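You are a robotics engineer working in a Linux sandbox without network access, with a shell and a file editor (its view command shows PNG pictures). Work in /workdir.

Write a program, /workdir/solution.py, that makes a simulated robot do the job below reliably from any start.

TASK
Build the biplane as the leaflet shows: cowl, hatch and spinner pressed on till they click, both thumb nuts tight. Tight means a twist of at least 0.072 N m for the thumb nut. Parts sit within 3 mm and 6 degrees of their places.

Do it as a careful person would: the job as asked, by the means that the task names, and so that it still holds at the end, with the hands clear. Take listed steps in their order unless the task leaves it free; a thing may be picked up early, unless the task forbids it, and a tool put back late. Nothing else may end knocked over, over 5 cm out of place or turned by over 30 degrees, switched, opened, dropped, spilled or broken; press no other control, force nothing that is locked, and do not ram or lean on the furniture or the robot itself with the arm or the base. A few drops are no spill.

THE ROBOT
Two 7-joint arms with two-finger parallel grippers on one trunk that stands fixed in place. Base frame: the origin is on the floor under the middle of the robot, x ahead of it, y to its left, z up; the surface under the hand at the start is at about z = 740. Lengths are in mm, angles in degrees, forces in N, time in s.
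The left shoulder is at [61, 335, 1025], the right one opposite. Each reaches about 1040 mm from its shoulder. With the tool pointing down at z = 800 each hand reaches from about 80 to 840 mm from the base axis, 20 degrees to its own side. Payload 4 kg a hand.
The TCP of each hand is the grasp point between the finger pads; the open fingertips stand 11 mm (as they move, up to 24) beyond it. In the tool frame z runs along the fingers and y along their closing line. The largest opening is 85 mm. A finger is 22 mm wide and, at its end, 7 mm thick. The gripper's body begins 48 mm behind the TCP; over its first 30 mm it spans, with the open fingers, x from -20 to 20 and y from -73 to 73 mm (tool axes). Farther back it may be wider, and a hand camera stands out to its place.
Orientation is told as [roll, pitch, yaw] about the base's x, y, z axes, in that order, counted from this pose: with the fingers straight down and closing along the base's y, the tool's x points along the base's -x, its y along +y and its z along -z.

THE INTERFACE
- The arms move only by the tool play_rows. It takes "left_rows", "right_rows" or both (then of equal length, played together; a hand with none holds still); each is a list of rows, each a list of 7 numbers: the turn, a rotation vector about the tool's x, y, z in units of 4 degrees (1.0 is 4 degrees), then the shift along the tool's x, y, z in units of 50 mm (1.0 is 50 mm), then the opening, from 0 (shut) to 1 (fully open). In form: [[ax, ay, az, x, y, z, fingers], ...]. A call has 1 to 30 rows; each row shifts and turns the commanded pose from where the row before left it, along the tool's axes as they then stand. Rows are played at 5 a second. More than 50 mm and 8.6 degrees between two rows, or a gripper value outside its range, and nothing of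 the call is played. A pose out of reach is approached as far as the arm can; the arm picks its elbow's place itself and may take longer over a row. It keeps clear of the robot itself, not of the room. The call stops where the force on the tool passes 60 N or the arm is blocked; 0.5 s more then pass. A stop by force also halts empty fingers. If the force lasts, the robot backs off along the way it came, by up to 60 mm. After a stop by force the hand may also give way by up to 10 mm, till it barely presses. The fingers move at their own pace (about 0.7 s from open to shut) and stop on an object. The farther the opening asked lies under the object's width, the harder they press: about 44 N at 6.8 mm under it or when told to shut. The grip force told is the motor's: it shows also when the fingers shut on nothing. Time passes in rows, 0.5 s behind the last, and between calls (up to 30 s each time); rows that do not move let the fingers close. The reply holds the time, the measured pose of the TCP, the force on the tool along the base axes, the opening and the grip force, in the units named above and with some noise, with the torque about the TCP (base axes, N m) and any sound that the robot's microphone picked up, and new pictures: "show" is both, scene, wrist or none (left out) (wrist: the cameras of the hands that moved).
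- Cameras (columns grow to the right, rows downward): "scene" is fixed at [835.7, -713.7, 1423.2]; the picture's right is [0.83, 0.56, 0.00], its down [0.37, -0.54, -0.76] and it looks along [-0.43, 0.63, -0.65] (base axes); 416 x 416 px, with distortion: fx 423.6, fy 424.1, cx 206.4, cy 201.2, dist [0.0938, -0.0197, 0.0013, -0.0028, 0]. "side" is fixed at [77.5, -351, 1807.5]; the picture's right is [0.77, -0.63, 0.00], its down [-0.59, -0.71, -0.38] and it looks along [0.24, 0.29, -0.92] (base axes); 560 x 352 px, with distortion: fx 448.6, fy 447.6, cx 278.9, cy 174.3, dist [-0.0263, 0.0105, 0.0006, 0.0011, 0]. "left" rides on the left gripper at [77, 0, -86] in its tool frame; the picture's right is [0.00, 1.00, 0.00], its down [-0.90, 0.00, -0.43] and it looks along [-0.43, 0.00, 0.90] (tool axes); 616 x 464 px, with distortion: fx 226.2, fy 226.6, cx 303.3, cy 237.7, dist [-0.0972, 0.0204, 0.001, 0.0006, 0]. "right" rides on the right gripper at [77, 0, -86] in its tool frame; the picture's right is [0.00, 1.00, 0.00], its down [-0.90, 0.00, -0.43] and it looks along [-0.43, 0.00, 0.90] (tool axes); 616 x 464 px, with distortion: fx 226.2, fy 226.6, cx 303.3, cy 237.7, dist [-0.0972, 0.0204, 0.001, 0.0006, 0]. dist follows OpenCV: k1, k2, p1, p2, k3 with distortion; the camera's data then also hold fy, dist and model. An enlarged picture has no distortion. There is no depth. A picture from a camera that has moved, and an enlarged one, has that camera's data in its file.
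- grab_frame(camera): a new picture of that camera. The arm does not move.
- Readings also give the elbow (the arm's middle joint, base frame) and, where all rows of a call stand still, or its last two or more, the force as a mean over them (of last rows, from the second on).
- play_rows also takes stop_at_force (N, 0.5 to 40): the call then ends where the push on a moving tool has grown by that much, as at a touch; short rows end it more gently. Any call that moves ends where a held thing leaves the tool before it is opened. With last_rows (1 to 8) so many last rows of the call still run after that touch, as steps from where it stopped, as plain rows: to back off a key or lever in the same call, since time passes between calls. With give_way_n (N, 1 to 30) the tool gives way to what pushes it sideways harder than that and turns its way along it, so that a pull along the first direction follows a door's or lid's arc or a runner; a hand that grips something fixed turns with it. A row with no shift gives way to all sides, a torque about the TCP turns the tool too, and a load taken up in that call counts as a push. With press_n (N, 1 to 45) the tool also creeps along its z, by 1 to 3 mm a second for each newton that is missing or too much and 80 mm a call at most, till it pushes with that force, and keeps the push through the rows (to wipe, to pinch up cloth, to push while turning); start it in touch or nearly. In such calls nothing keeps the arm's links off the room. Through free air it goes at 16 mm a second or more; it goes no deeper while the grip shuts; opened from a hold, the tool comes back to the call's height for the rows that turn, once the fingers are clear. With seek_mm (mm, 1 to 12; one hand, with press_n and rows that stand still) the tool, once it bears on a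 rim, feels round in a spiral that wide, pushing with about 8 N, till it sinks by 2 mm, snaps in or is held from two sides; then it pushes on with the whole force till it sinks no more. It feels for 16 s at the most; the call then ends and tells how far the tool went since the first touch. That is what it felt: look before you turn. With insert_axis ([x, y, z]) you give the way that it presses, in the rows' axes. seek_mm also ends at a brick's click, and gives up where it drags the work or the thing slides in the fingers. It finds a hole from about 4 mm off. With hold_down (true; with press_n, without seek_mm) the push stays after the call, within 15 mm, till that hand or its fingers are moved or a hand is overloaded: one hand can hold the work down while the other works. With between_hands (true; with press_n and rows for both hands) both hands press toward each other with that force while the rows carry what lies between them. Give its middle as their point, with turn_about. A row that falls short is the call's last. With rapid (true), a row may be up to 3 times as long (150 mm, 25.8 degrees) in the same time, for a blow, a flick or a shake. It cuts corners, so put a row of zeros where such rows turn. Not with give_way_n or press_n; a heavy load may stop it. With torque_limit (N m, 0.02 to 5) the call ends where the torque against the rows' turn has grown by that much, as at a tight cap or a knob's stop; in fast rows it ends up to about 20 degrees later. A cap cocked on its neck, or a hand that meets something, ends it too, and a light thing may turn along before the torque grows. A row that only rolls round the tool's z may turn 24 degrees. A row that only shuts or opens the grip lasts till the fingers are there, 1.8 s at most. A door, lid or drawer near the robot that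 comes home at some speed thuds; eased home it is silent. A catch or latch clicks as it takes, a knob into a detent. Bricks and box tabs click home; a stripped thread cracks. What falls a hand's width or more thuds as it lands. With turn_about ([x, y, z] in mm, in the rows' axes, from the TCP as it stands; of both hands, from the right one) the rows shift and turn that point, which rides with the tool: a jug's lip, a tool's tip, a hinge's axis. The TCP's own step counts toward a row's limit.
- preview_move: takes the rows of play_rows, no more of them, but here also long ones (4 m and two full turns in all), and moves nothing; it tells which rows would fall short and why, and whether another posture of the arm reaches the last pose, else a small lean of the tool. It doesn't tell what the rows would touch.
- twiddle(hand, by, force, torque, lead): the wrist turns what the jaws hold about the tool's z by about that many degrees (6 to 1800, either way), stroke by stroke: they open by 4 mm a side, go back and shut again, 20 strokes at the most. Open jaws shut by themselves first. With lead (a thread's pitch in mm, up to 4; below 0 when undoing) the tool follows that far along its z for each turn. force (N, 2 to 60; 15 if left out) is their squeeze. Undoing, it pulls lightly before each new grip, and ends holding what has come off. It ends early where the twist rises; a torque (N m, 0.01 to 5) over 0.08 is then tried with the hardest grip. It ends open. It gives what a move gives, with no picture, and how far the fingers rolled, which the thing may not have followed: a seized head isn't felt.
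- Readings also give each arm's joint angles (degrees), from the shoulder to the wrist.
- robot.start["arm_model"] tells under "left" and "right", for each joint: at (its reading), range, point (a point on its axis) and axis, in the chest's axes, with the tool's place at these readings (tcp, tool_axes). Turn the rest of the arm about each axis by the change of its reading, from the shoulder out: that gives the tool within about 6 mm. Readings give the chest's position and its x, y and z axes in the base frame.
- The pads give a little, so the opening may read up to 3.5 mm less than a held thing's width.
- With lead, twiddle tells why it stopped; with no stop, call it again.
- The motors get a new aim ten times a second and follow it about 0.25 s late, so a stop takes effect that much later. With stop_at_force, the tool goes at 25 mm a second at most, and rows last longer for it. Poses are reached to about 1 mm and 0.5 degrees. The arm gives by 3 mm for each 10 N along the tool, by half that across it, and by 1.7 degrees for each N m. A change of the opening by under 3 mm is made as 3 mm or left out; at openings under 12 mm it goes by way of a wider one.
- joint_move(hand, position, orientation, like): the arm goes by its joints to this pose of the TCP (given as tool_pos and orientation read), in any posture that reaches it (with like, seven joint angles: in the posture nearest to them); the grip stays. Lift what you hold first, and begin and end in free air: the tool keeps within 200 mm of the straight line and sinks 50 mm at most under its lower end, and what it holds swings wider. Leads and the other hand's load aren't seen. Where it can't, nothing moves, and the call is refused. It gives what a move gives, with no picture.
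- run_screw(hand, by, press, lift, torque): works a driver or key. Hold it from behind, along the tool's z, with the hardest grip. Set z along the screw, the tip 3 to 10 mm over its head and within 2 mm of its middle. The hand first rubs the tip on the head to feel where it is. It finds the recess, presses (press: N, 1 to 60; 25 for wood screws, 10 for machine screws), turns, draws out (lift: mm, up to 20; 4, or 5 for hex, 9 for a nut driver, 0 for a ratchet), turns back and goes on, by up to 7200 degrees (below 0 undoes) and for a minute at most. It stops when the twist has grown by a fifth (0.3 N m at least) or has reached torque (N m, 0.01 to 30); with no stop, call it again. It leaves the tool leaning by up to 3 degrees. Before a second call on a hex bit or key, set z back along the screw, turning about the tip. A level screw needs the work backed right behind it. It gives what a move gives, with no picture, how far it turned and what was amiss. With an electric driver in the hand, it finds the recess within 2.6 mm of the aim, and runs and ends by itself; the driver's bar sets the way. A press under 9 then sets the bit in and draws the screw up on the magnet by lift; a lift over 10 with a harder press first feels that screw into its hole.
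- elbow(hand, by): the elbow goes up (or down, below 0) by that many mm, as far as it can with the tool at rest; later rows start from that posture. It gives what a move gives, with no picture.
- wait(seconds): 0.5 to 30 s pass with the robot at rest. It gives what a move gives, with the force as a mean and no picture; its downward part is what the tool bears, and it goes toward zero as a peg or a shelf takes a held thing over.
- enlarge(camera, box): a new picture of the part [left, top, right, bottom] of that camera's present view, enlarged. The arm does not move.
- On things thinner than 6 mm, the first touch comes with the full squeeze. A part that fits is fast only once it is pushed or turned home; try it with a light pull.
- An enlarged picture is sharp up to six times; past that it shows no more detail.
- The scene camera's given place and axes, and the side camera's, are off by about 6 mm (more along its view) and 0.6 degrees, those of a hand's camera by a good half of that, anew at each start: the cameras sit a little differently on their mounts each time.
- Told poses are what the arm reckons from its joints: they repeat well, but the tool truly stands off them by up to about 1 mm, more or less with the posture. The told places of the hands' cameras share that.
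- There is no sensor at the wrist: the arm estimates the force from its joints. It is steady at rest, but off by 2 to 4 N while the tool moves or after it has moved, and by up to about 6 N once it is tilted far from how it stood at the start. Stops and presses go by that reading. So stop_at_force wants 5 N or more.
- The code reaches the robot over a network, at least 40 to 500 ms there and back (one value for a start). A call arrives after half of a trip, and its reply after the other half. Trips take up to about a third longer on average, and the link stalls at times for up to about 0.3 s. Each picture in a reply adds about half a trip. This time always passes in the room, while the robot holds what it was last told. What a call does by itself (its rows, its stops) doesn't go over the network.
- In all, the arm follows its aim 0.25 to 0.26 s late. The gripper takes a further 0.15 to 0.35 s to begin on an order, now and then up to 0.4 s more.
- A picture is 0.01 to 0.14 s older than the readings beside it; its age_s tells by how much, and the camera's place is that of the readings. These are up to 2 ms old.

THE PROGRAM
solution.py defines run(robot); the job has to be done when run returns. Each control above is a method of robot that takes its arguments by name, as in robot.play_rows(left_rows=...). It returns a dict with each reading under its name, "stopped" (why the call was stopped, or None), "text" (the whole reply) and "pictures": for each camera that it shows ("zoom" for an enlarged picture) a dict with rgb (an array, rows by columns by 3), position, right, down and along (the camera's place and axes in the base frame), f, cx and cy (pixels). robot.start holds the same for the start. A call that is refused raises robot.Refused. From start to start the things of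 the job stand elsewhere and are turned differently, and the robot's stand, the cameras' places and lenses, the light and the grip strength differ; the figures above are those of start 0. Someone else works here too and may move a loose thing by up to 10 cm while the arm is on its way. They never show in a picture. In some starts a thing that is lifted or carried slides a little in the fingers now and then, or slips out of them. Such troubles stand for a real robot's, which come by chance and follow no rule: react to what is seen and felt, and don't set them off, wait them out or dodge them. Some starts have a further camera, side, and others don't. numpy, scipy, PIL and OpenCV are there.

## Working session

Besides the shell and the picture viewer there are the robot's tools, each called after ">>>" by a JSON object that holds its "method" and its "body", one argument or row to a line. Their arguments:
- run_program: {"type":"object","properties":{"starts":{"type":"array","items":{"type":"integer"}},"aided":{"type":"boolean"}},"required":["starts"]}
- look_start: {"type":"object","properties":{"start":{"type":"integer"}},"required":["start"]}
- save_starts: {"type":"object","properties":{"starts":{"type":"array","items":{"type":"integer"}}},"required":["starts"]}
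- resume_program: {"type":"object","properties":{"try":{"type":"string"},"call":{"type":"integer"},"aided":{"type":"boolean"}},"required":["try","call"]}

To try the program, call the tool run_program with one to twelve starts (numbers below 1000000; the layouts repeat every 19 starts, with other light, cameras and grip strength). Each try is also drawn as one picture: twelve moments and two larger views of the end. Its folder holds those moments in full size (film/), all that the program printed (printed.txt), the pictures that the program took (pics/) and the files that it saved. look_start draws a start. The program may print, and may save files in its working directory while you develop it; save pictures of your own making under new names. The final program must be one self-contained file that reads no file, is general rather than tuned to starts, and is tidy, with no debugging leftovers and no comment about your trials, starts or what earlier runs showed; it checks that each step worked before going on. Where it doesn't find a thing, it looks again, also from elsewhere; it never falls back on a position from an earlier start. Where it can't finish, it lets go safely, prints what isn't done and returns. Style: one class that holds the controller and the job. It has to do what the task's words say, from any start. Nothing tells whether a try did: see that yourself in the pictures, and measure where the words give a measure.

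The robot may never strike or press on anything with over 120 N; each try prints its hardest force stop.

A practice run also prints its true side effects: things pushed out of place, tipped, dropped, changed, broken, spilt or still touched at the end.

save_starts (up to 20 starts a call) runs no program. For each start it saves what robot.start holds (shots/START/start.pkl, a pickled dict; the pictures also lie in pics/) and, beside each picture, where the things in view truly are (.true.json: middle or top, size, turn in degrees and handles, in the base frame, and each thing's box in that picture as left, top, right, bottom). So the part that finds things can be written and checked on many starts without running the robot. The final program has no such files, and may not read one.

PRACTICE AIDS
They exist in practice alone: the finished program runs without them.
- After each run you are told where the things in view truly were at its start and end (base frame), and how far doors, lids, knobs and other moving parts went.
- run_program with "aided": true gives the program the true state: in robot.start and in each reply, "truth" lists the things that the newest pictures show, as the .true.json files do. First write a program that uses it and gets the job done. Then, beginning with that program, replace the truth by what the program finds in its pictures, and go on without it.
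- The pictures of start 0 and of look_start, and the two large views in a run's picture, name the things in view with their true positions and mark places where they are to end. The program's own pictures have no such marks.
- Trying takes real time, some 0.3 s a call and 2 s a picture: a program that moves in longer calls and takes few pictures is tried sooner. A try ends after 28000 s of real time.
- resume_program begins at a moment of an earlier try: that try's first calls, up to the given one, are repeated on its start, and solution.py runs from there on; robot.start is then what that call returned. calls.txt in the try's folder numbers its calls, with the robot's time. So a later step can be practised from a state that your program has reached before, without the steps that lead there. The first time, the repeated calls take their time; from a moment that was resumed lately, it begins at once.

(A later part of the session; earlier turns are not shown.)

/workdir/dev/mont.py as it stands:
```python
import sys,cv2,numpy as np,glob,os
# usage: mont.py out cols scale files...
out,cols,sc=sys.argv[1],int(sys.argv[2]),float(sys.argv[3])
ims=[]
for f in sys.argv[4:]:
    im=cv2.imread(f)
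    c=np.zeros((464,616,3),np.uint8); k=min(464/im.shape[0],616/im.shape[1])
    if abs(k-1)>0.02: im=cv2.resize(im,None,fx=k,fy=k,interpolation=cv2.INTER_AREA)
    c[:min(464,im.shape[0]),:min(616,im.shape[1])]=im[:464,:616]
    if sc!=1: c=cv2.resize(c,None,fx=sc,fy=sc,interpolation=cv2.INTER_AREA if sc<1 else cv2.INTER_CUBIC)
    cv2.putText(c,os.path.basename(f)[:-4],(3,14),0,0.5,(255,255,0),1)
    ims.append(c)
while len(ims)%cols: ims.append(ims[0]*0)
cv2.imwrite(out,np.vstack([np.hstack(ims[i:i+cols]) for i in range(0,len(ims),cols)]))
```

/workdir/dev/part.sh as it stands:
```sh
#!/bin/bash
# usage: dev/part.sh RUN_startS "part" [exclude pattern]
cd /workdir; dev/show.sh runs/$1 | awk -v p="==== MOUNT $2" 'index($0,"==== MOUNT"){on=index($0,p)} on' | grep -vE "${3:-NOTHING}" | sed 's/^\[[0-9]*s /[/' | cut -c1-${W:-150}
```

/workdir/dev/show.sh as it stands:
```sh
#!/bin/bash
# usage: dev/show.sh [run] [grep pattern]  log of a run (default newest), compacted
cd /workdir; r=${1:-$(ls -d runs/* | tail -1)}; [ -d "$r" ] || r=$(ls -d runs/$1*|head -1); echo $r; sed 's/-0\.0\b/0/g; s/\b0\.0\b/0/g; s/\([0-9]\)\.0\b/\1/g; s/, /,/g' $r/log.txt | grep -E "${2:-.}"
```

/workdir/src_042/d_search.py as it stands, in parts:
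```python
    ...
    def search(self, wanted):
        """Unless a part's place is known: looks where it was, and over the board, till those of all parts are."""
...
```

```bash
cd /workdir; python3 dev/mont.py tmp/m.png 3 0.5 runs/042_start180/f138_Rfin_0.jpg runs/042_start180/f138_Rfin_1.jpg runs/042_start180/f139_fin_0.jpg; sed -n 1,57p src/c_vision.py; sed -n 67,175p src/c_vision.py
```

```text
    # ------------------------------------------------------------------------------- seeing

    @staticmethod
    def camera_pose(picture):
        left, _, right = np.linalg.svd(np.c_[picture["right"], picture["down"], picture["along"]])
        pose = frame(*picture["position"])
        pose[:3, :3] = left @ right
        return pose

    def view(self, hand, picture):
        lens = (picture["f"], picture.get("fy", picture["f"]), picture["cx"], picture["cy"],
                np.array(picture.get("dist", np.zeros(5)), float))
        rgb = cv2.GaussianBlur(picture["rgb"].astype(np.float32), (0, 0), 0.7)
        camera = self.camera_pose(picture)
        hands = [(hand_shape(round(self.width(each))), self.tool(each)) for each in HANDS]
        hands += [(PARTS[name].shape, self.tool(each) @ pose) for each, (name, pose, _) in self.held.items()]
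        return View(hand, rgb, camera, lens, camera @ inv(self.told_mount[hand]), self.width(hand), hands)

    def planned_view(self, hand, tool):
        """What a picture from this pose of the tool would be like, but for what it shows."""
        return self.view(hand, self.wide[hand])._replace(camera=tool @ self.told_mount[hand], tool=tool)

    def eye(self, view):
        return view.camera @ self.mount_error[view.hand]

    def project(self, view, points):
        fx, fy, cx, cy, (k1, k2, p1, p2, k3) = view.lens
        local = apply(inv(self.eye(view)), points)
        x, y = (local[..., i] / np.maximum(local[..., 2], 1) for i in (0, 1))
        r2 = np.minimum(x * x + y * y, 4)
        gain = 1 + r2 * (k1 + r2 * (k2 + r2 * k3))
        return np.stack([fx * (x * gain + 2 * p1 * x * y + p2 * (r2 + 2 * x * x)) + cx,
                         fy * (y * gain + 2 * p2 * x * y + p1 * (r2 + 2 * y * y)) + cy], axis=-1)

    def look(self, hand, points=None, margin=10.0):
        """A picture from a hand's camera, enlarged to hold these points with a margin round them."""
        if points is not None:
            planned = self.planned_view(hand, self.tool(hand))
            around = np.asarray(points)[:, None] + box(*(-margin, margin) * 3)
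            size = np.array(planned.rgb.shape[1::-1])
            pixels = np.clip(self.project(planned, around.reshape(-1, 3)), 0, size)
            per_mm = planned.lens[0] / norm(points - planned.camera[:3, 3], axis=1).min()
            share = max((np.ptp(pixels, axis=0) / size).max(), 1 / 6, per_mm / 3.5)     # the models are no finer
            if share < 0.8:
                corner = (pixels.min(axis=0) + pixels.max(axis=0) - size * share) / 2
                corner = np.clip(corner, 0, size * (1 - share))
                limits = [int(v) for v in np.r_[corner, corner + size * share]]
                return self.view(hand, self.robot.enlarge(camera=hand, box=limits)["pictures"]["zoom"])
        return self.view(hand, self.robot.grab_frame(camera=hand)["pictures"][hand])

    def viewpoint(self, hand, target, distance, yaw, tilt=0.0, inward=8.0):
        """The tool's pose from which its camera sees target, inward degrees off the fingers' direction."""
        pose = frame(yaw=yaw, pitch=-tilt) @ DOWN
        sight = apply(frame(pitch=-inward), (0, 0, distance))
        pose[:3, 3] = target - apply(pose, self.told_mount[hand][:3, 3] + sight)
        return pose

    def edge_points(self, view, body, pose, others, spacing):
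        """Points on the edges of a shape that the picture should show, and the edges' directions."""
        edges = [body.edges]
        for cloud in body.rounds:
            pixels = self.project(view, apply(pose, cloud)).astype(np.float32)
            edges.append(line(cloud[cv2.convexHull(pixels, returnPoints=False)[:, 0]], True))
        edges = np.concatenate(edges)
        ends = self.project(view, apply(pose, edges))
        lengths = np.minimum(norm(ends[:, 1] - ends[:, 0], axis=1), 900)
        reach = np.cumsum(lengths)
        along = np.arange(spacing / 2, reach[-1], spacing)
        which = np.searchsorted(reach, along)
        directions = edges[which, 1] - edges[which, 0]
        points = edges[which, 1] - directions * ((reach[which] - along) / lengths[which])[:, None]
        world, eye = apply(pose, points), self.eye(view)
        pixels = self.project(view, world)
        keep = ((pixels > 4) & (pixels < np.array(view.rgb.shape[1::-1]) - 5)).all(axis=1)
        keep &= (world - eye[:3, 3]) @ eye[:3, 2] > 20
        keep[keep] = ~hidden(world[keep], eye[:3, 3], [(body, pose)] + others)
        return points[keep], (directions / norm(directions, axis=1)[:, None])[keep]

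    def edge_profiles(self, view, points, directions, pose, pivot, reach):
        """Across each edge point: the picture's contrast at every half pixel up to reach, and how many
        pixels the point moves that way for each of the six steps of the pose about the pivot."""
        world = apply(pose, points)
        pixels = self.project(view, world)
        slopes = np.stack([self.project(view, world + 0.01 * axis) - pixels for axis in np.eye(3)], axis=2) / 0.01
        along = np.einsum("nij,nj->ni", slopes, directions @ pose[:3, :3].T)
        along /= norm(along, axis=1)[:, None] + 1e-9
        across = along[:, ::-1] * (1, -1)
        per_mm = np.einsum("ni,nij->nj", across, slopes)
        per_radian = np.cross(world - pivot[:3, 3], per_mm)
        jacobian = np.c_[per_mm @ pivot[:3, :3], np.radians(per_radian @ pivot[:3, :3])]
        offsets = np.arange(-2 * reach - 2, 2 * reach + 3) / 2
        colours = 0
        for aside in (-1.5, 0, 1.5):
            grid = ((pixels + aside * along)[:, None] + across[:, None] * offsets[:, None]).astype(np.float32)
            colours += cv2.remap(view.rgb, grid, None, cv2.INTER_CUBIC, borderMode=cv2.BORDER_REPLICATE) / 3
        colours = 255 * (np.maximum(colours, 0) / 255) ** 0.7
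        return norm(colours[:, 4:] - colours[:, :-4], axis=2), jacobian

    @staticmethod
    def best_step(contrast, jacobian, spread):
        """The step, likely within spread, that lays most edge points on contrast."""
        random = np.random.default_rng(0)
        contrast = np.sqrt(np.minimum(contrast, 50))
        middle, width = contrast.shape[1] // 2, norm(jacobian * spread, axis=1).mean()
        steps = np.r_[np.zeros((1, 6)), random.normal(size=(1500, 6)) * spread]
        for share in (0.3, 0.2, 0.13, 0.08, 0.05, 0.03):
            smooth = gaussian_filter1d(contrast, np.clip(share * width, 1, 6), axis=1)
            columns = np.clip(np.rint(2 * steps @ jacobian.T).astype(int) + middle, 0, 2 * middle)
            merit = smooth[np.arange(len(smooth)), columns].mean(axis=1)
            merit -= 0.03 * ((steps / spread) ** 2).sum(axis=1)
            best = steps[np.argsort(-merit)[:24]]
            steps = np.r_[best, np.repeat(best, 25, axis=0) + random.normal(size=(600, 6)) * spread * share]
        return best[0]

    @staticmethod
    def nearest_edges(contrast):
        """For each profile the place of the contrast peak near its middle, in pixels, and its height."""
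        reach = contrast.shape[1] // 2
        peaks = (contrast[:, 1:-1] >= contrast[:, 2:]) & (contrast[:, 1:-1] > contrast[:, :-2])
        merit = np.sqrt(contrast[:, 1:-1]) * peaks * np.exp(-(np.arange(1 - reach, reach) / reach) ** 2)
        column = merit.argmax(axis=1) + 1
        a, b, c = (contrast[np.arange(len(column)), column + i] for i in (-1, 0, 1))
        offset = column - reach + np.clip((a - c) / 2 / np.minimum(a - 2 * b + c, -1e-6), -0.5, 0.5)
        return offset / 2, b * peaks.any(axis=1)

    def fit(self, views, what, guess, spread, pivot=None):
        """The pose of a part or of the "fuselage".  spread says how far off the guess may be:
        in mm along and degrees about the axes of the pivot, which is the guess itself if None."""
        body = shape_of(what)
        pivot = guess if pivot is None else pivot
        spread = np.array(spread, float)
        others = [self.in_the_way(view, what) for view in views]
        step, pose = np.zeros(6), guess

        def sample(spacing):
            found = [(view, *self.edge_points(view, body, pose, things, spacing))
                     for view, things in zip(views, others)]
            return [entry for entry in found if len(entry[1])]

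        def measure(samples, reach):
            centre = pivot @ frame(*step[:3])
            results = [self.edge_profiles(*entry, pose, centre, reach) for entry in samples]
            return [np.concatenate(column) for column in zip(*results)]

        for stage, reach in enumerate((None, 4, 3, 2, 2, 2)):
            if stage in (0, 1, 3):
                samples = sample(4 if stage else 8)
                if sum(len(entry[1]) for entry in samples) < 15:
                    return Fit(guess)
            if reach is None:
                reach = int(np.clip(3 * norm(measure(samples, 1)[1] * spread, axis=1).max(), 6, 80))
                step = self.best_step(*measure(samples, reach), spread)
            else:
                contrast, jacobian = measure(samples, reach)
                offset, height = self.nearest_edges(contrast)
                weight = np.clip((height - 4) / 25, 0, 1) / (1 + (3 * offset / reach) ** 2) ** 2
                per_mm = norm(jacobian[:, :3], axis=1)      # neighbouring points share the model's errors
                weight *= np.minimum(0.4 / per_mm, 1) / (0.1 + (0.15 * per_mm) ** 2)
                information = jacobian.T @ (jacobian * weight[:, None]) + np.diag(spread ** -2.0)
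                step = step + np.linalg.solve(information, jacobian.T @ (weight * offset) - step / spread ** 2)
            pose = pivot @ from_step(step) @ inv(pivot) @ guess
        shown = (np.abs(offset) < 1.2) & (height > 7)
        return Fit(pose, shown.mean(), np.sum(2 * shown - 1), np.sqrt(np.diag(inv(information))[:2].max()))

    def silhouettes(self, view, things, margin):
        """A mask of the pixels that the (shape, pose) things cover, with a margin in mm."""
```

View /workdir/tmp/m.png

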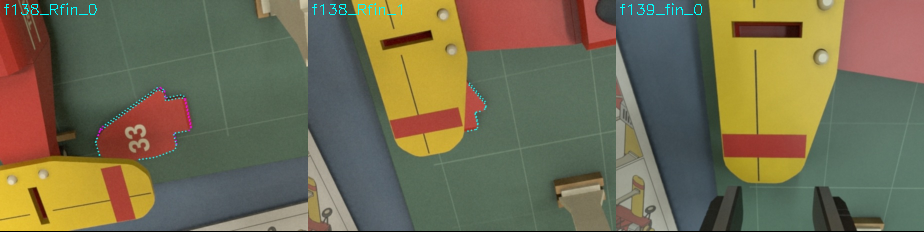

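```bash
cd /workdir; W=150 dev/part.sh 042_start176 "receiver" "fit.*fuselage\|fingers\|cand" | head -16; W=150 dev/part.sh 042_start184 "motor" "fit.*fuselage\|fingers\|cand\|NO PLAN" | head -12;  W=150 dev/part.sh 042_start178 "right strut" "fit.*\|fingers\|cand\|NO PLAN" | head -30
```

```text
[c142] ==== MOUNT receiver
[c147] PLAN receiver left grip [0,0,11,0,0,0] gap 16 from [-133.4,97.2,0.3,0,0,119.7] lean 0 to [-39,-0.1,53,0,0,0.1] 1.9s
[c150] fit36 receiver 0.93 doubt 0.16 d [0.2,-0.2,0,0,0,-0.8]
[c153] fingers left 0 -> 20 38
[c156] DROPPED receiver row 17 at [-40,-1,147]
[c157] !! TROUBLE receiver RuntimeError('the receiver was dropped for a test')
[c158] fingers left 6 -> 6 0.1
[c171] fit37 fuselage 0.88 doubt 0.11 d [-0.3,-1.4,0.3,-0.2,-0.1,0.1]
[c171] fit38 fuselage 0.88 doubt 0.10 d [0,0,0,0,0,0]
[c171] fit39 fuselage 0.88 doubt 0.11 d [-0.4,-1.3,0.4,-0.3,-0.1,0.1]
[c171] fit40 fuselage 0.88 doubt 0.11 d [0,0,0,0,0,0]
[c171] fit41 fuselage 0.85 doubt 0.11 d [-0.2,-1.4,0.4,-0.3,-0.1,10.1]
[c171] fit42 fuselage 0.85 doubt 0.11 d [0,0,0,0,0,0]
[c171] fit43 fuselage 0.89 doubt 0.11 d [-0.6,-1.3,0.4,-0.3,-0.1,-9.9]
[c171] fit44 fuselage 0.89 doubt 0.11 d [0,0,0,0,0,0]
[c171] fit45 fuselage 0.30 doubt 0.24 d [2.8,-6.8,-0.4,0.7,-0.5,4.1]
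[c327] ==== MOUNT motor
[c331] PLAN motor left grip [-21,0,-6,0,0,0] gap 16 from [-20.8,235,16,0,0,0] lean 0 to [-58.3,1.8,44,0,0,0.1] 1.1s
[c334] fit76 motor 0.97 doubt 0.17 d [0.5,0.7,0.2,0,0,0.2]
[c337] fingers left 0 -> 22 36.9
   c340 play_rows {'heard': 'thud'}
[c340] DROPPED motor row 4 at [-44,119,183]
[c341] !! TROUBLE motor RuntimeError('the motor was dropped for a test')
[c353] fit77 fuselage 0.98 doubt 0.11 d [-0.4,1.8,0.2,-0.1,0,0.1]
[c353] fit78 fuselage 0.98 doubt 0.10 d [0,0,0,0,0,0]
[c353] PLANE [-0.4,1.8,0,0,0,0.1] True
[c368] fit79 easel 1.00 doubt 0.34 d [3.5,24.6,0.2,0,-0.1,0.2]
[c368] fit80 easel 1.00 doubt 0.34 d [3.5,-35.4,0.2,0,-0.1,0.2]
[c804] ==== MOUNT right strut
[c809] PLAN right strut right grip [0,0,42,0,0,0] gap 16 from [97,-135,8,0,0,0] lean 0 to [1.8,-106.4,33,0,0,0.2] 1.1s
[c813] fit219 right strut 0.79 doubt 0.23 d [0.3,0.2,0,-0.1,0,0.3]
[c816] fingers right 0 -> 4 20.4
   c819 play_rows {'stopped': 'stopped in row 5 (right hand): the held thing left the tool'}
[c820] !! TROUBLE right strut RuntimeError('the right strut slipped out of the fingers')
[c832] fit220 fuselage 0.95 doubt 0.18 d [1,1.4,-0.2,0,-0.1,0.3]
[c832] fit221 fuselage 0.96 doubt 0.16 d [0,0,-0.1,0,0,0]
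[c832] PLANE [0.9,1.4,0,0,0,0.3] True
[c843] rec222 right strut 0.85 [98.4,-121.1,9.3,-93.5,9.6,-17.2] awk 153 15.5s
[c843] NO PLAN right strut 2.4s
[c854] PLAN right strut left grip [0,4,34,69,-69,69] gap 6 from [98.4,-121.1,9.3,-93.5,9.6,-17.2] lean 6 to None 3.3s
[c857] fit223 right strut 0.86 doubt 0.11 d [-0.2,-0.1,0.1,0,0,-0.4]
[c860] fingers left 0 -> 18 24.1
[c861] HAND OVER left
[c930] !! TROUBLE right strut RuntimeError('the hands cannot meet to turn the right strut over')
[c930] LAY DOWN right strut
   c933 play_rows {'stopped': 'stopped in row 23 (left hand): the held thing left the tool'}
[c935] fingers left 6 -> 5.9 0.1
[c947] fit224 fuselage 0.95 doubt 0.18 d [0.8,1.8,-0.3,0,-0.1,0.3]
[c947] fit225 fuselage 0.94 doubt 0.16 d [0,0,-0.1,0,0,0]
[c947] PLANE [0.8,1.8,0,0,0,0.3] True
[c958] rec226 right strut 0.82 [-91.7,-257.2,5.6,-91.8,13.9,-13.8] awk 152 3.0s
[c958] NO PLAN right strut 1.9s
[c969] PLAN right strut left grip [0,2,34,69,-69,69] gap 16 from [-91.6,-257.2,5.7,-92,14.2,-13.5] lean 3 to None 2.2s
[c972] fit227 right strut 0.91 doubt 0.11 d [-0.3,0.4,0.2,0,0,-0.2]
[c975] fingers left 0 -> 18 24
[c976] HAND OVER left
[c982] !! TROUBLE right strut RuntimeError('the hands cannot meet to turn the right strut over')
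[c982] LAY DOWN right strut
```

```bash
cd /workdir; grep -h "rec[0-9]* receiver" runs/042_start176/log.txt | head -4 | cut -c1-150;  grep -h "rec[0-9]* motor" runs/042_start184/log.txt | head -3| cut -c1-150; a=$(ls runs/042_start176/f0[45]*_Rreceiver_?.jpg | head -2); b=$(ls runs/042_start184/f*_Rmotor_?.jpg | head -2); python3 dev/mont.py tmp/m.png 4 0.45 $a $b; sed -n '/c976\] HAND/,$p' runs/042_start178/log.txt | grep -E "PLAN|TROUBLE|handed|DONE" | head -14 | cut -c1-170; sed -n 976,983p runs/042_start178/calls.txt | cut -c1-200
```

```text
[119s c70] rec18 receiver 0.94 [-133.4, 97.2, 0.3, -0.0, -0.0, 119.7] awk 0 4.0s
[343s c179] rec49 receiver 0.49 [-43.4, 2.4, 52.5, -1.1, 0.2, -0.0] awk 2 22.7s
[409s c198] rec55 receiver 0.49 [-43.4, 2.5, 52.4, -0.7, 0.2, -0.0] awk 2 18.8s
[444s c210] rec61 receiver 0.49 [-43.0, 2.6, 52.5, -0.7, 0.1, -0.1] awk 1 19.5s
[632s c380] rec84 motor 0.97 [-101.0, 85.7, 0.7, -119.5, 14.9, 119.8] awk 90 3.4s
[784s c474] rec103 motor 0.92 [-96.6, -5.5, 16.8, 5.8, -166.2, 0.7] awk 14 3.1s
[842s c493] rec106 motor 0.93 [-96.5, -5.6, 17.1, 5.7, -166.3, 0.7] awk 14 3.2s
[1747s c982] !! TROUBLE right strut RuntimeError('the hands cannot meet to turn the right strut over')
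[1790s c1001] PLANE [0.6, 1.8, 0.0, 0.0, 0.0, 0.3] True
[1812s c1012] NO PLAN right strut 1.8s
[1838s c1023] PLAN right strut left grip [0.0, 0.0, 34.0, 80.0, -80.0, 62.0] gap 16 from [-91.1, -257.1, 5.9, -91.9, 14.7, -14.0] lean 12 to None 2.3s
[1854s c1057] !! TROUBLE right strut RuntimeError('the hands cannot meet to turn the right strut over')
[1901s c1075] PLANE [0.7, 1.7, 0.0, 0.0, 0.0, 0.2] True
[1923s c1086] NO PLAN right strut 1.8s
[1950s c1097] PLAN right strut left grip [0.0, 0.0, 34.0, -80.0, -80.0, -62.0] gap 16 from [-91.6, -258.7, 5.9, 19.2, 120.5, 114.8] lean 12 to None 2.0s
[2008s c1130] handed over [1.0, 0.0, 50.0, 0.0, -15.0, 0.0]
[2051s c1160] ==== DONE right strut True rel seat [0.2, 0.8, -1.4, 1.3, -0.5, -0.0]
[2057s c1164] PLAN upper wing right grip [5.0, 0.0, -4.0, 0.0, 0.0, 90.0] gap 16 from [159.0, -240.0, 12.0, 0.0, 0.0, -0.0] lean 0 to [-0.0, 0.3, 112.0, 0.0, 0.0, 0.2] 1.
[2111s c1197] ==== DONE upper wing True rel seat [-1.1, 0.0, 0.3, 0.0, -0.8, -0.1]
[2114s c1201] PLAN left nut right grip [0.0, 0.0, 4.0, 0.0, 0.0, 0.0] gap 16 from [-128.9, -321.0, -0.3, -0.0, -0.0, 25.5] lean 0 to [0.6, 24.9, 120.0, 0.0, 0.0, 90.2] 0.
[2392s c1250] ==== DONE left nut True rel seat [-1.8, 0.4, -0.1, 0.0, -0.1, 90.0]
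976 1747.1 s play_rows
977 1747.4 s preview_move
978 1747.8 s preview_move
979 1748.0 s preview_move
980 1748.5 s preview_move
981 1748.7 s preview_move
982 1749.1 s preview_move
983 1750.0 s preview_move
```

View /workdir/tmp/m.png

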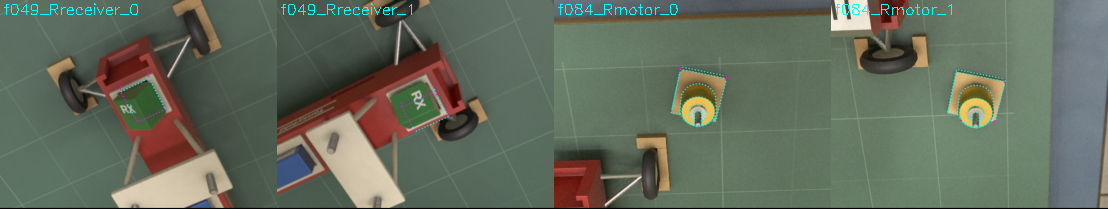

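```bash
cd /workdir; W=170 dev/part.sh 042_start184 "motor" "fit.*fuselage\|fit.*easel\|cand" | sed -n 10,46p
```

```text
[c353] PLANE [-0.4,1.8,0,0,0,0.1] True
[c368] fit79 easel 1.00 doubt 0.34 d [3.5,24.6,0.2,0,-0.1,0.2]
[c368] fit80 easel 1.00 doubt 0.34 d [3.5,-35.4,0.2,0,-0.1,0.2]
[c368] fit81 easel 0.61 doubt 0.40 d [3.5,-22.1,0,0,0,0.1]
[c368] fit82 easel 0.42 doubt 0.50 d [3.6,-7.5,-0.2,-0.2,0.5,-0.1]
[c368] cand83 motor [[-100,85]]
[c380] rec84 motor 0.97 [-101,85.7,0.7,-119.5,14.9,119.8] awk 90 3.4s
[c395] PLAN motor right grip [-16,0,-3,0,-60,0] gap 16 from [-101,85.7,0.7,-119.7,15,119.7] lean 30 to [-58.7,1.7,44,0,0,0.1] 1.6s
[c398] fit85 motor 0.98 doubt 0.05 d [0.1,-0.2,0.2,0,0,-0.2]
[c401] fingers right 0 -> 22 37
[c407] watch True [-48,167,212] [0.2,-22.1,-90.2]
[c410] fit86 fuselage 0.98 doubt 0.42 d [-0.1,-0.2,-0.6,0,0,0]
[c410] fit87 fuselage 0.98 doubt 0.24 d [0.5,-0.4,0.9,-0.1,0,0]
[c410] fit88 fuselage 0.98 doubt 0.24 d [0.6,-0.3,1.4,-0.1,0,0]
[c410] fit89 motor 0.95 doubt 0.08 d [-0.5,-0.2,0.7,-0.2,0.2,-0.1]
[c411] feed clearance 3.46
[c418] push stopped left [-0.1,0.1,-35.6] dF [1,1,0] w 22
[c419] wiggle 1.6 [-0.2,-0.3,-2] [0,0,-1]
[c421] push stopped left [1,0.1,-30.7] dF [-2,0,0] w 22
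[c422] wiggle 0.6 [-0.1,0.4,-0.7] [-2,0,3]
[c424] push stopped left [1.1,0.1,-17.4] dF [0,1,-2] w 22
[c425] wiggle 0.6 [-0.2,0.6,-0.6] [1,-1,4]
[c427] push stopped left [1,-0.4,-16.3] dF [-2,-1,-3] w 22
[c428] wiggle 0.6 [0.3,-0.2,-1.5] [2,2,0]
[c430] push stopped left [-0.4,-0.3,-12.8] dF [2,0,-3] w 22
[c431] wiggle 0.6 [-0.2,0.1,-0.6] [-2,0,5]
[c433] push stopped left [-1.1,0,-10.1] dF [2,1,-4] w 22
[c434] wiggle 0.6 [0.6,0.3,-0.3] [1,-2,3]
[c435] RELEASE motor rel seat [1,0.7,5.6,0.1,0,0.1]
[c436] fingers right 32 -> 32.4 0
[c440] fit90 fuselage 0.97 doubt 0.62 d [1.5,0.5,-0.5,0,0,0]
[c440] fit91 fuselage 0.96 doubt 0.28 d [1.4,0.2,1,-0.2,0,0]
[c440] fit92 fuselage 0.94 doubt 0.63 d [0.9,0.3,-0.7,0.1,0.5,0]
[c440] fit93 motor 0.26 doubt 0.26 d [-2.3,-0.2,-0.7,0.1,0.3,0.8]
[c440] fit94 motor 0.26 doubt 0.28 d [-2.3,-0.4,-1.8,0.7,-3.2,-2.6]
[c440] UNWIND right False [90.3,54.2,-5.8,101.9,76,68.7,25.6]
[c445] watch True [-79,168,153] [0.1,-22.2,-90.1]
```

```bash
cd /workdir; cat runs/04[12]*/log.txt | grep -v 176 | grep "TROUBLE" | sed 's/.*TROUBLE //; s/RuntimeError//' | grep -v "dropped for a test\|slipped" | sort | uniq -c | sort -rn | head -30; for f in runs/04[12]*/log.txt; do grep -H "RELEASE.*rel seat" $f | python3 -c "
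import sys,re
for l in sys.stdin:
    m=re.search(r'RELEASE (.*) rel seat \[(.*)\]',l); v=[float(x) for x in m[2].split(',')]
    if 'nut' not in m[1] and sum(x*x for x in v[:3])**.5>3.6: print(l.split('/')[1],m[1],v)
"; done | head -30
```

```text
     16 fin ('no hand can get at the fin')
     14 propeller ('the propeller lies askew in the fingers')
      9 spinner ('the spinner lies askew in the fingers')
      7 fin ('the fin is not where it was')
      7 cowl ('the cowl is not home yet')
      6 upper wing ('the fuselage is not to be seen in its place')
      6 tailplane ('the fuselage is not to be seen in its place')
      6 tailplane ('no hand can get at the tailplane')
      6 spinner ('no hand can get at the spinner')
      6 left wing ('the left wing is not home yet')
      5 motor ('no hand can get at the motor')
      4 spinner ('the motor is not to be seen in its place')
      3 spinner ('the spinner is not where it was')
      3 right wing ('the right wing is not where it was')
      3 right strut ('the hands cannot meet to turn the right strut over')
      3 motor ('the motor is not to be seen on the plane')
      3 left wing ('the fuselage is not to be seen in its place')
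      3 left wing ('the fingers met something on their way to the left wing')
      3 hatch ('the fingers met something on their way to the hatch')
      3 battery ('the battery is not where it was')
      1 upper wing ('the upper wing is not where it was')
      1 tailplane ('the tailplane is unclear in the fingers')
      1 tailplane ('the tailplane is not where it was')
      1 spinner ('the spinner is not home yet')
      1 spinner ('the right arm was stopped in row 7 (right hand): the arm was blocked; the commanded pose is now the measured one')
      1 right wing ('no hand can get at the right wing')
      1 right nut ('the right nut is not where it was')
      1 receiver ('the receiver is unclear in the fingers')
      1 receiver ('the receiver is not where it was')
      1 receiver ('the fingers missed the receiver')
041_start164 right wing [-0.0, 4.3, 0.7, -0.0, -0.1, 0.0]
041_start165 left wing [0.3, -3.8, 0.7, 0.1, 0.1, 0.1]
041_start165 right wing [0.1, 4.4, 0.9, 0.2, 0.3, -0.0]
041_start166 left wing [0.2, -3.9, -0.2, 0.2, -0.2, -0.1]
041_start166 right wing [0.1, 4.1, 0.1, -0.0, -0.0, -0.2]
041_start167 left wing [0.1, -3.7, 0.4, 0.1, 0.1, 0.2]
041_start167 right wing [0.3, 4.7, 0.3, 0.4, 0.1, -0.0]
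041_start168 right wing [0.2, 5.2, -0.6, 0.0, -0.0, 0.1]
041_start169 right wing [0.2, 4.5, 0.3, 0.3, 0.3, 0.2]
041_start170 right wing [0.2, 4.0, 0.6, 0.1, -0.2, 0.2]
041_start171 spinner [4.5, 0.2, 0.6, -0.2, -1.5, -0.3]
041_start171 left strut [-0.2, -4.7, -1.2, 2.1, -0.1, -0.3]
041_start172 right wing [0.2, 4.7, 1.0, 0.3, -0.1, -0.1]
041_start173 right wing [0.5, 4.6, -0.2, -0.0, -0.3, -0.1]
041_start174 right wing [-0.6, 3.8, -0.1, 0.1, 0.2, 0.3]
041_start175 right wing [-0.0, 3.7, 0.2, 0.2, 0.0, -0.1]
042_start176 cowl [-0.7, -0.2, 6.5, 0.0, -0.4, -0.1]
042_start176 cowl [-0.3, 0.2, 6.0, 4.7, -0.9, -0.4]
042_start176 cowl [0.6, -1.4, 4.2, 4.1, 0.1, -1.0]
042_start176 cowl [-0.4, -0.3, 6.4, 0.1, -0.2, -0.3]
042_start176 cowl [1.7, 2.7, 6.0, 8.9, -0.9, -0.8]
042_start176 cowl [-0.2, 1.9, 5.9, 6.7, -1.0, -1.0]
042_start176 cowl [-0.3, 0.6, 5.7, 5.0, -0.3, -1.4]
042_start177 right wing [0.7, 3.8, 0.4, -0.1, 0.2, 0.0]
042_start178 right wing [0.2, 3.9, 0.7, 0.2, -0.1, -0.1]
042_start179 motor [-2.1, 0.1, 7.7, 179.7, -0.1, 0.9]
042_start179 motor [-1.8, -0.6, 8.5, 179.7, -0.5, 0.3]
042_start179 right wing [0.3, 3.6, 0.3, -0.1, -0.2, -0.1]
042_start180 right wing [0.0, 4.6, -0.1, 0.2, -0.1, 0.1]
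042_start181 right wing [0.7, 4.3, -0.2, 0.1, 0.3, 0.1]Exception ignored on flushing sys.stdout:
BrokenPipeError: [Errno 32] Broken pipe
Exception ignored on flushing sys.stdout:
BrokenPipeError: [Errno 32] Broken pipe
Exception ignored on flushing sys.stdout:
BrokenPipeError: [Errno 32] Broken pipe
Exception ignored on flushing sys.stdout:
BrokenPipeError: [Errno 32] Broken pipe
Exception ignored on flushing sys.stdout:
BrokenPipeError: [Errno 32] Broken pipe
```

```bash
cd /workdir; W=150 dev/part.sh 042_start179 "motor" "fit.*fuselage\|fit.*easel\|cand\|fingers\|watch\|UNWIND" | sed -n 6,60p | grep -v wiggle | head -44; python3 dev/mont.py tmp/m.png 4 0.45 runs/042_start184/f089_motor_?.jpg runs/042_start184/f093_motor_?.jpg
```

```text
[c477] DROPPED motor row 3 at [-44,156,184]
[c478] !! TROUBLE motor RuntimeError('the motor was dropped for a test')
[c490] fit120 fuselage 0.95 doubt 0.10 d [0.4,-0.2,-0.2,0,-0.1,-0.3]
[c490] fit121 fuselage 0.95 doubt 0.09 d [0,0,0,0,0,0]
[c490] PLANE [0.4,-0.2,0,0,0,-0.3] True
[c498] rec122 motor 0.94 [-60.7,168.1,0.6,-107.4,33.6,107.6] awk 90 3.0s
[c501] PLAN motor left grip [-17,0,4,-166,0,69] gap 16 from [-60.6,168.1,0.6,-107.5,33.6,107.5] lean 45 to [-57.9,0.1,44,180,-0.4,0] 0.3s
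[c505] fit123 motor 0.95 doubt 0.09 d [0.1,-0.4,0.2,0,0,0]
[c508] fingers left 0 -> 22.1 25.9
[c514] watch True [-48,-165,213] [0.1,-21.6,90.1]
[c517] fit124 fuselage 0.82 doubt 0.39 d [1.1,0.1,0.3,0,0,-0.1]
[c517] fit125 fuselage 0.96 doubt 0.26 d [0.1,0.5,-0.5,0,0.2,0.1]
[c517] fit126 fuselage 0.96 doubt 0.26 d [-1,0.4,-0.8,0,0.1,0.2]
[c517] fit127 motor 0.91 doubt 0.08 d [0.2,-0.4,0.3,0.1,-0.1,0]
[c518] feed clearance 1.63
[c525] push stopped left [-0.2,-0.3,-36.2] dF [1,0,1] w 22.1
[c528] push stopped left [2.3,-0.4,-31.9] dF [-3,2,-1] w 22.1
[c531] push stopped left [3.6,0,-25.4] dF [5,-1,-4] w 22.1
[c534] push stopped left [3,-0.2,-12.1] dF [4,-1,-3] w 22.1
[c537] push stopped left [2.2,0.4,-10.9] dF [2,0,-5] w 22.1
[c540] push stopped left [2.6,-0.3,-11] dF [1,0,-6] w 22.1
[c541] RELEASE motor rel seat [-2.1,0.1,7.7,179.7,-0.1,0.9]
[c542] fingers left 32.1 -> 32.5 0.1
[c546] fit128 fuselage 0.99 doubt 0.55 d [-0.1,0.1,0.2,0.1,-0.1,0]
[c546] fit129 fuselage 0.94 doubt 0.29 d [-1.2,0.4,-0.4,0,0.2,0.4]
[c546] fit130 fuselage 0.94 doubt 0.28 d [-1.1,0.3,-0.5,0,0.2,0.3]
[c546] fit131 motor 0.33 doubt 0.23 d [0.1,0.1,1,-0.1,0.4,-0.5]
[c546] fit132 motor 0.34 doubt 0.19 d [-1.1,0.6,2,1.4,4.7,-0.4]
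[c551] watch True [-78,165,155] [0.2,-22.1,-90.5]
[c553] fit133 fuselage 0.93 doubt 0.31 d [-1.2,-0.7,0.6,-0.1,0,0.1]
[c553] fit134 motor 0.38 doubt 1.27 d [-0.5,-0.7,1.4,-0.4,-1.3,0.9]
[c553] fit135 motor 0.40 doubt 3.13 d [0,-0.5,1,-3.8,-3.2,2.9]
[c557] watch True [-80,-165,156] [0.1,-21.8,90.3]
[c559] fit136 fuselage 0.89 doubt 0.31 d [0.4,1.1,-0.3,0.2,0.1,0.2]
[c559] fit137 motor 0.14 doubt 1.47 d [0,-0.1,-0.2,0,0.3,-0.2]
[c559] fit138 motor 0.41 doubt 3.27 d [10.5,-2.1,-1.7,-2.1,0,-1.8]
[c559] !! TROUBLE motor RuntimeError('the motor is not to be seen on the plane')
[c560] fingers right 91.3 -> 85.3 0.1
[c572] fit139 fuselage 0.94 doubt 0.10 d [0.2,0.1,0,0,0,-0.1]
[c572] fit140 fuselage 0.94 doubt 0.09 d [0,0,0,0,0,0]
[c572] PLANE [0.2,0.1,0,0,0,-0.1] True
[c580] rec141 motor 0.95 [-110.2,32,0.6,-42.6,82.4,42.5] awk 90 3.3s
[c582] PLAN motor left grip [-17,0,4,-166,0,69] gap 16 from [-110.2,32,0.6,-42.6,82.5,42.6] lean 45 to [-58.1,0.2,44,180,-0.2,0] 1.1s
[c585] fit142 motor 0.97 doubt 0.09 d [0.3,0,0.2,0,0,0]
```

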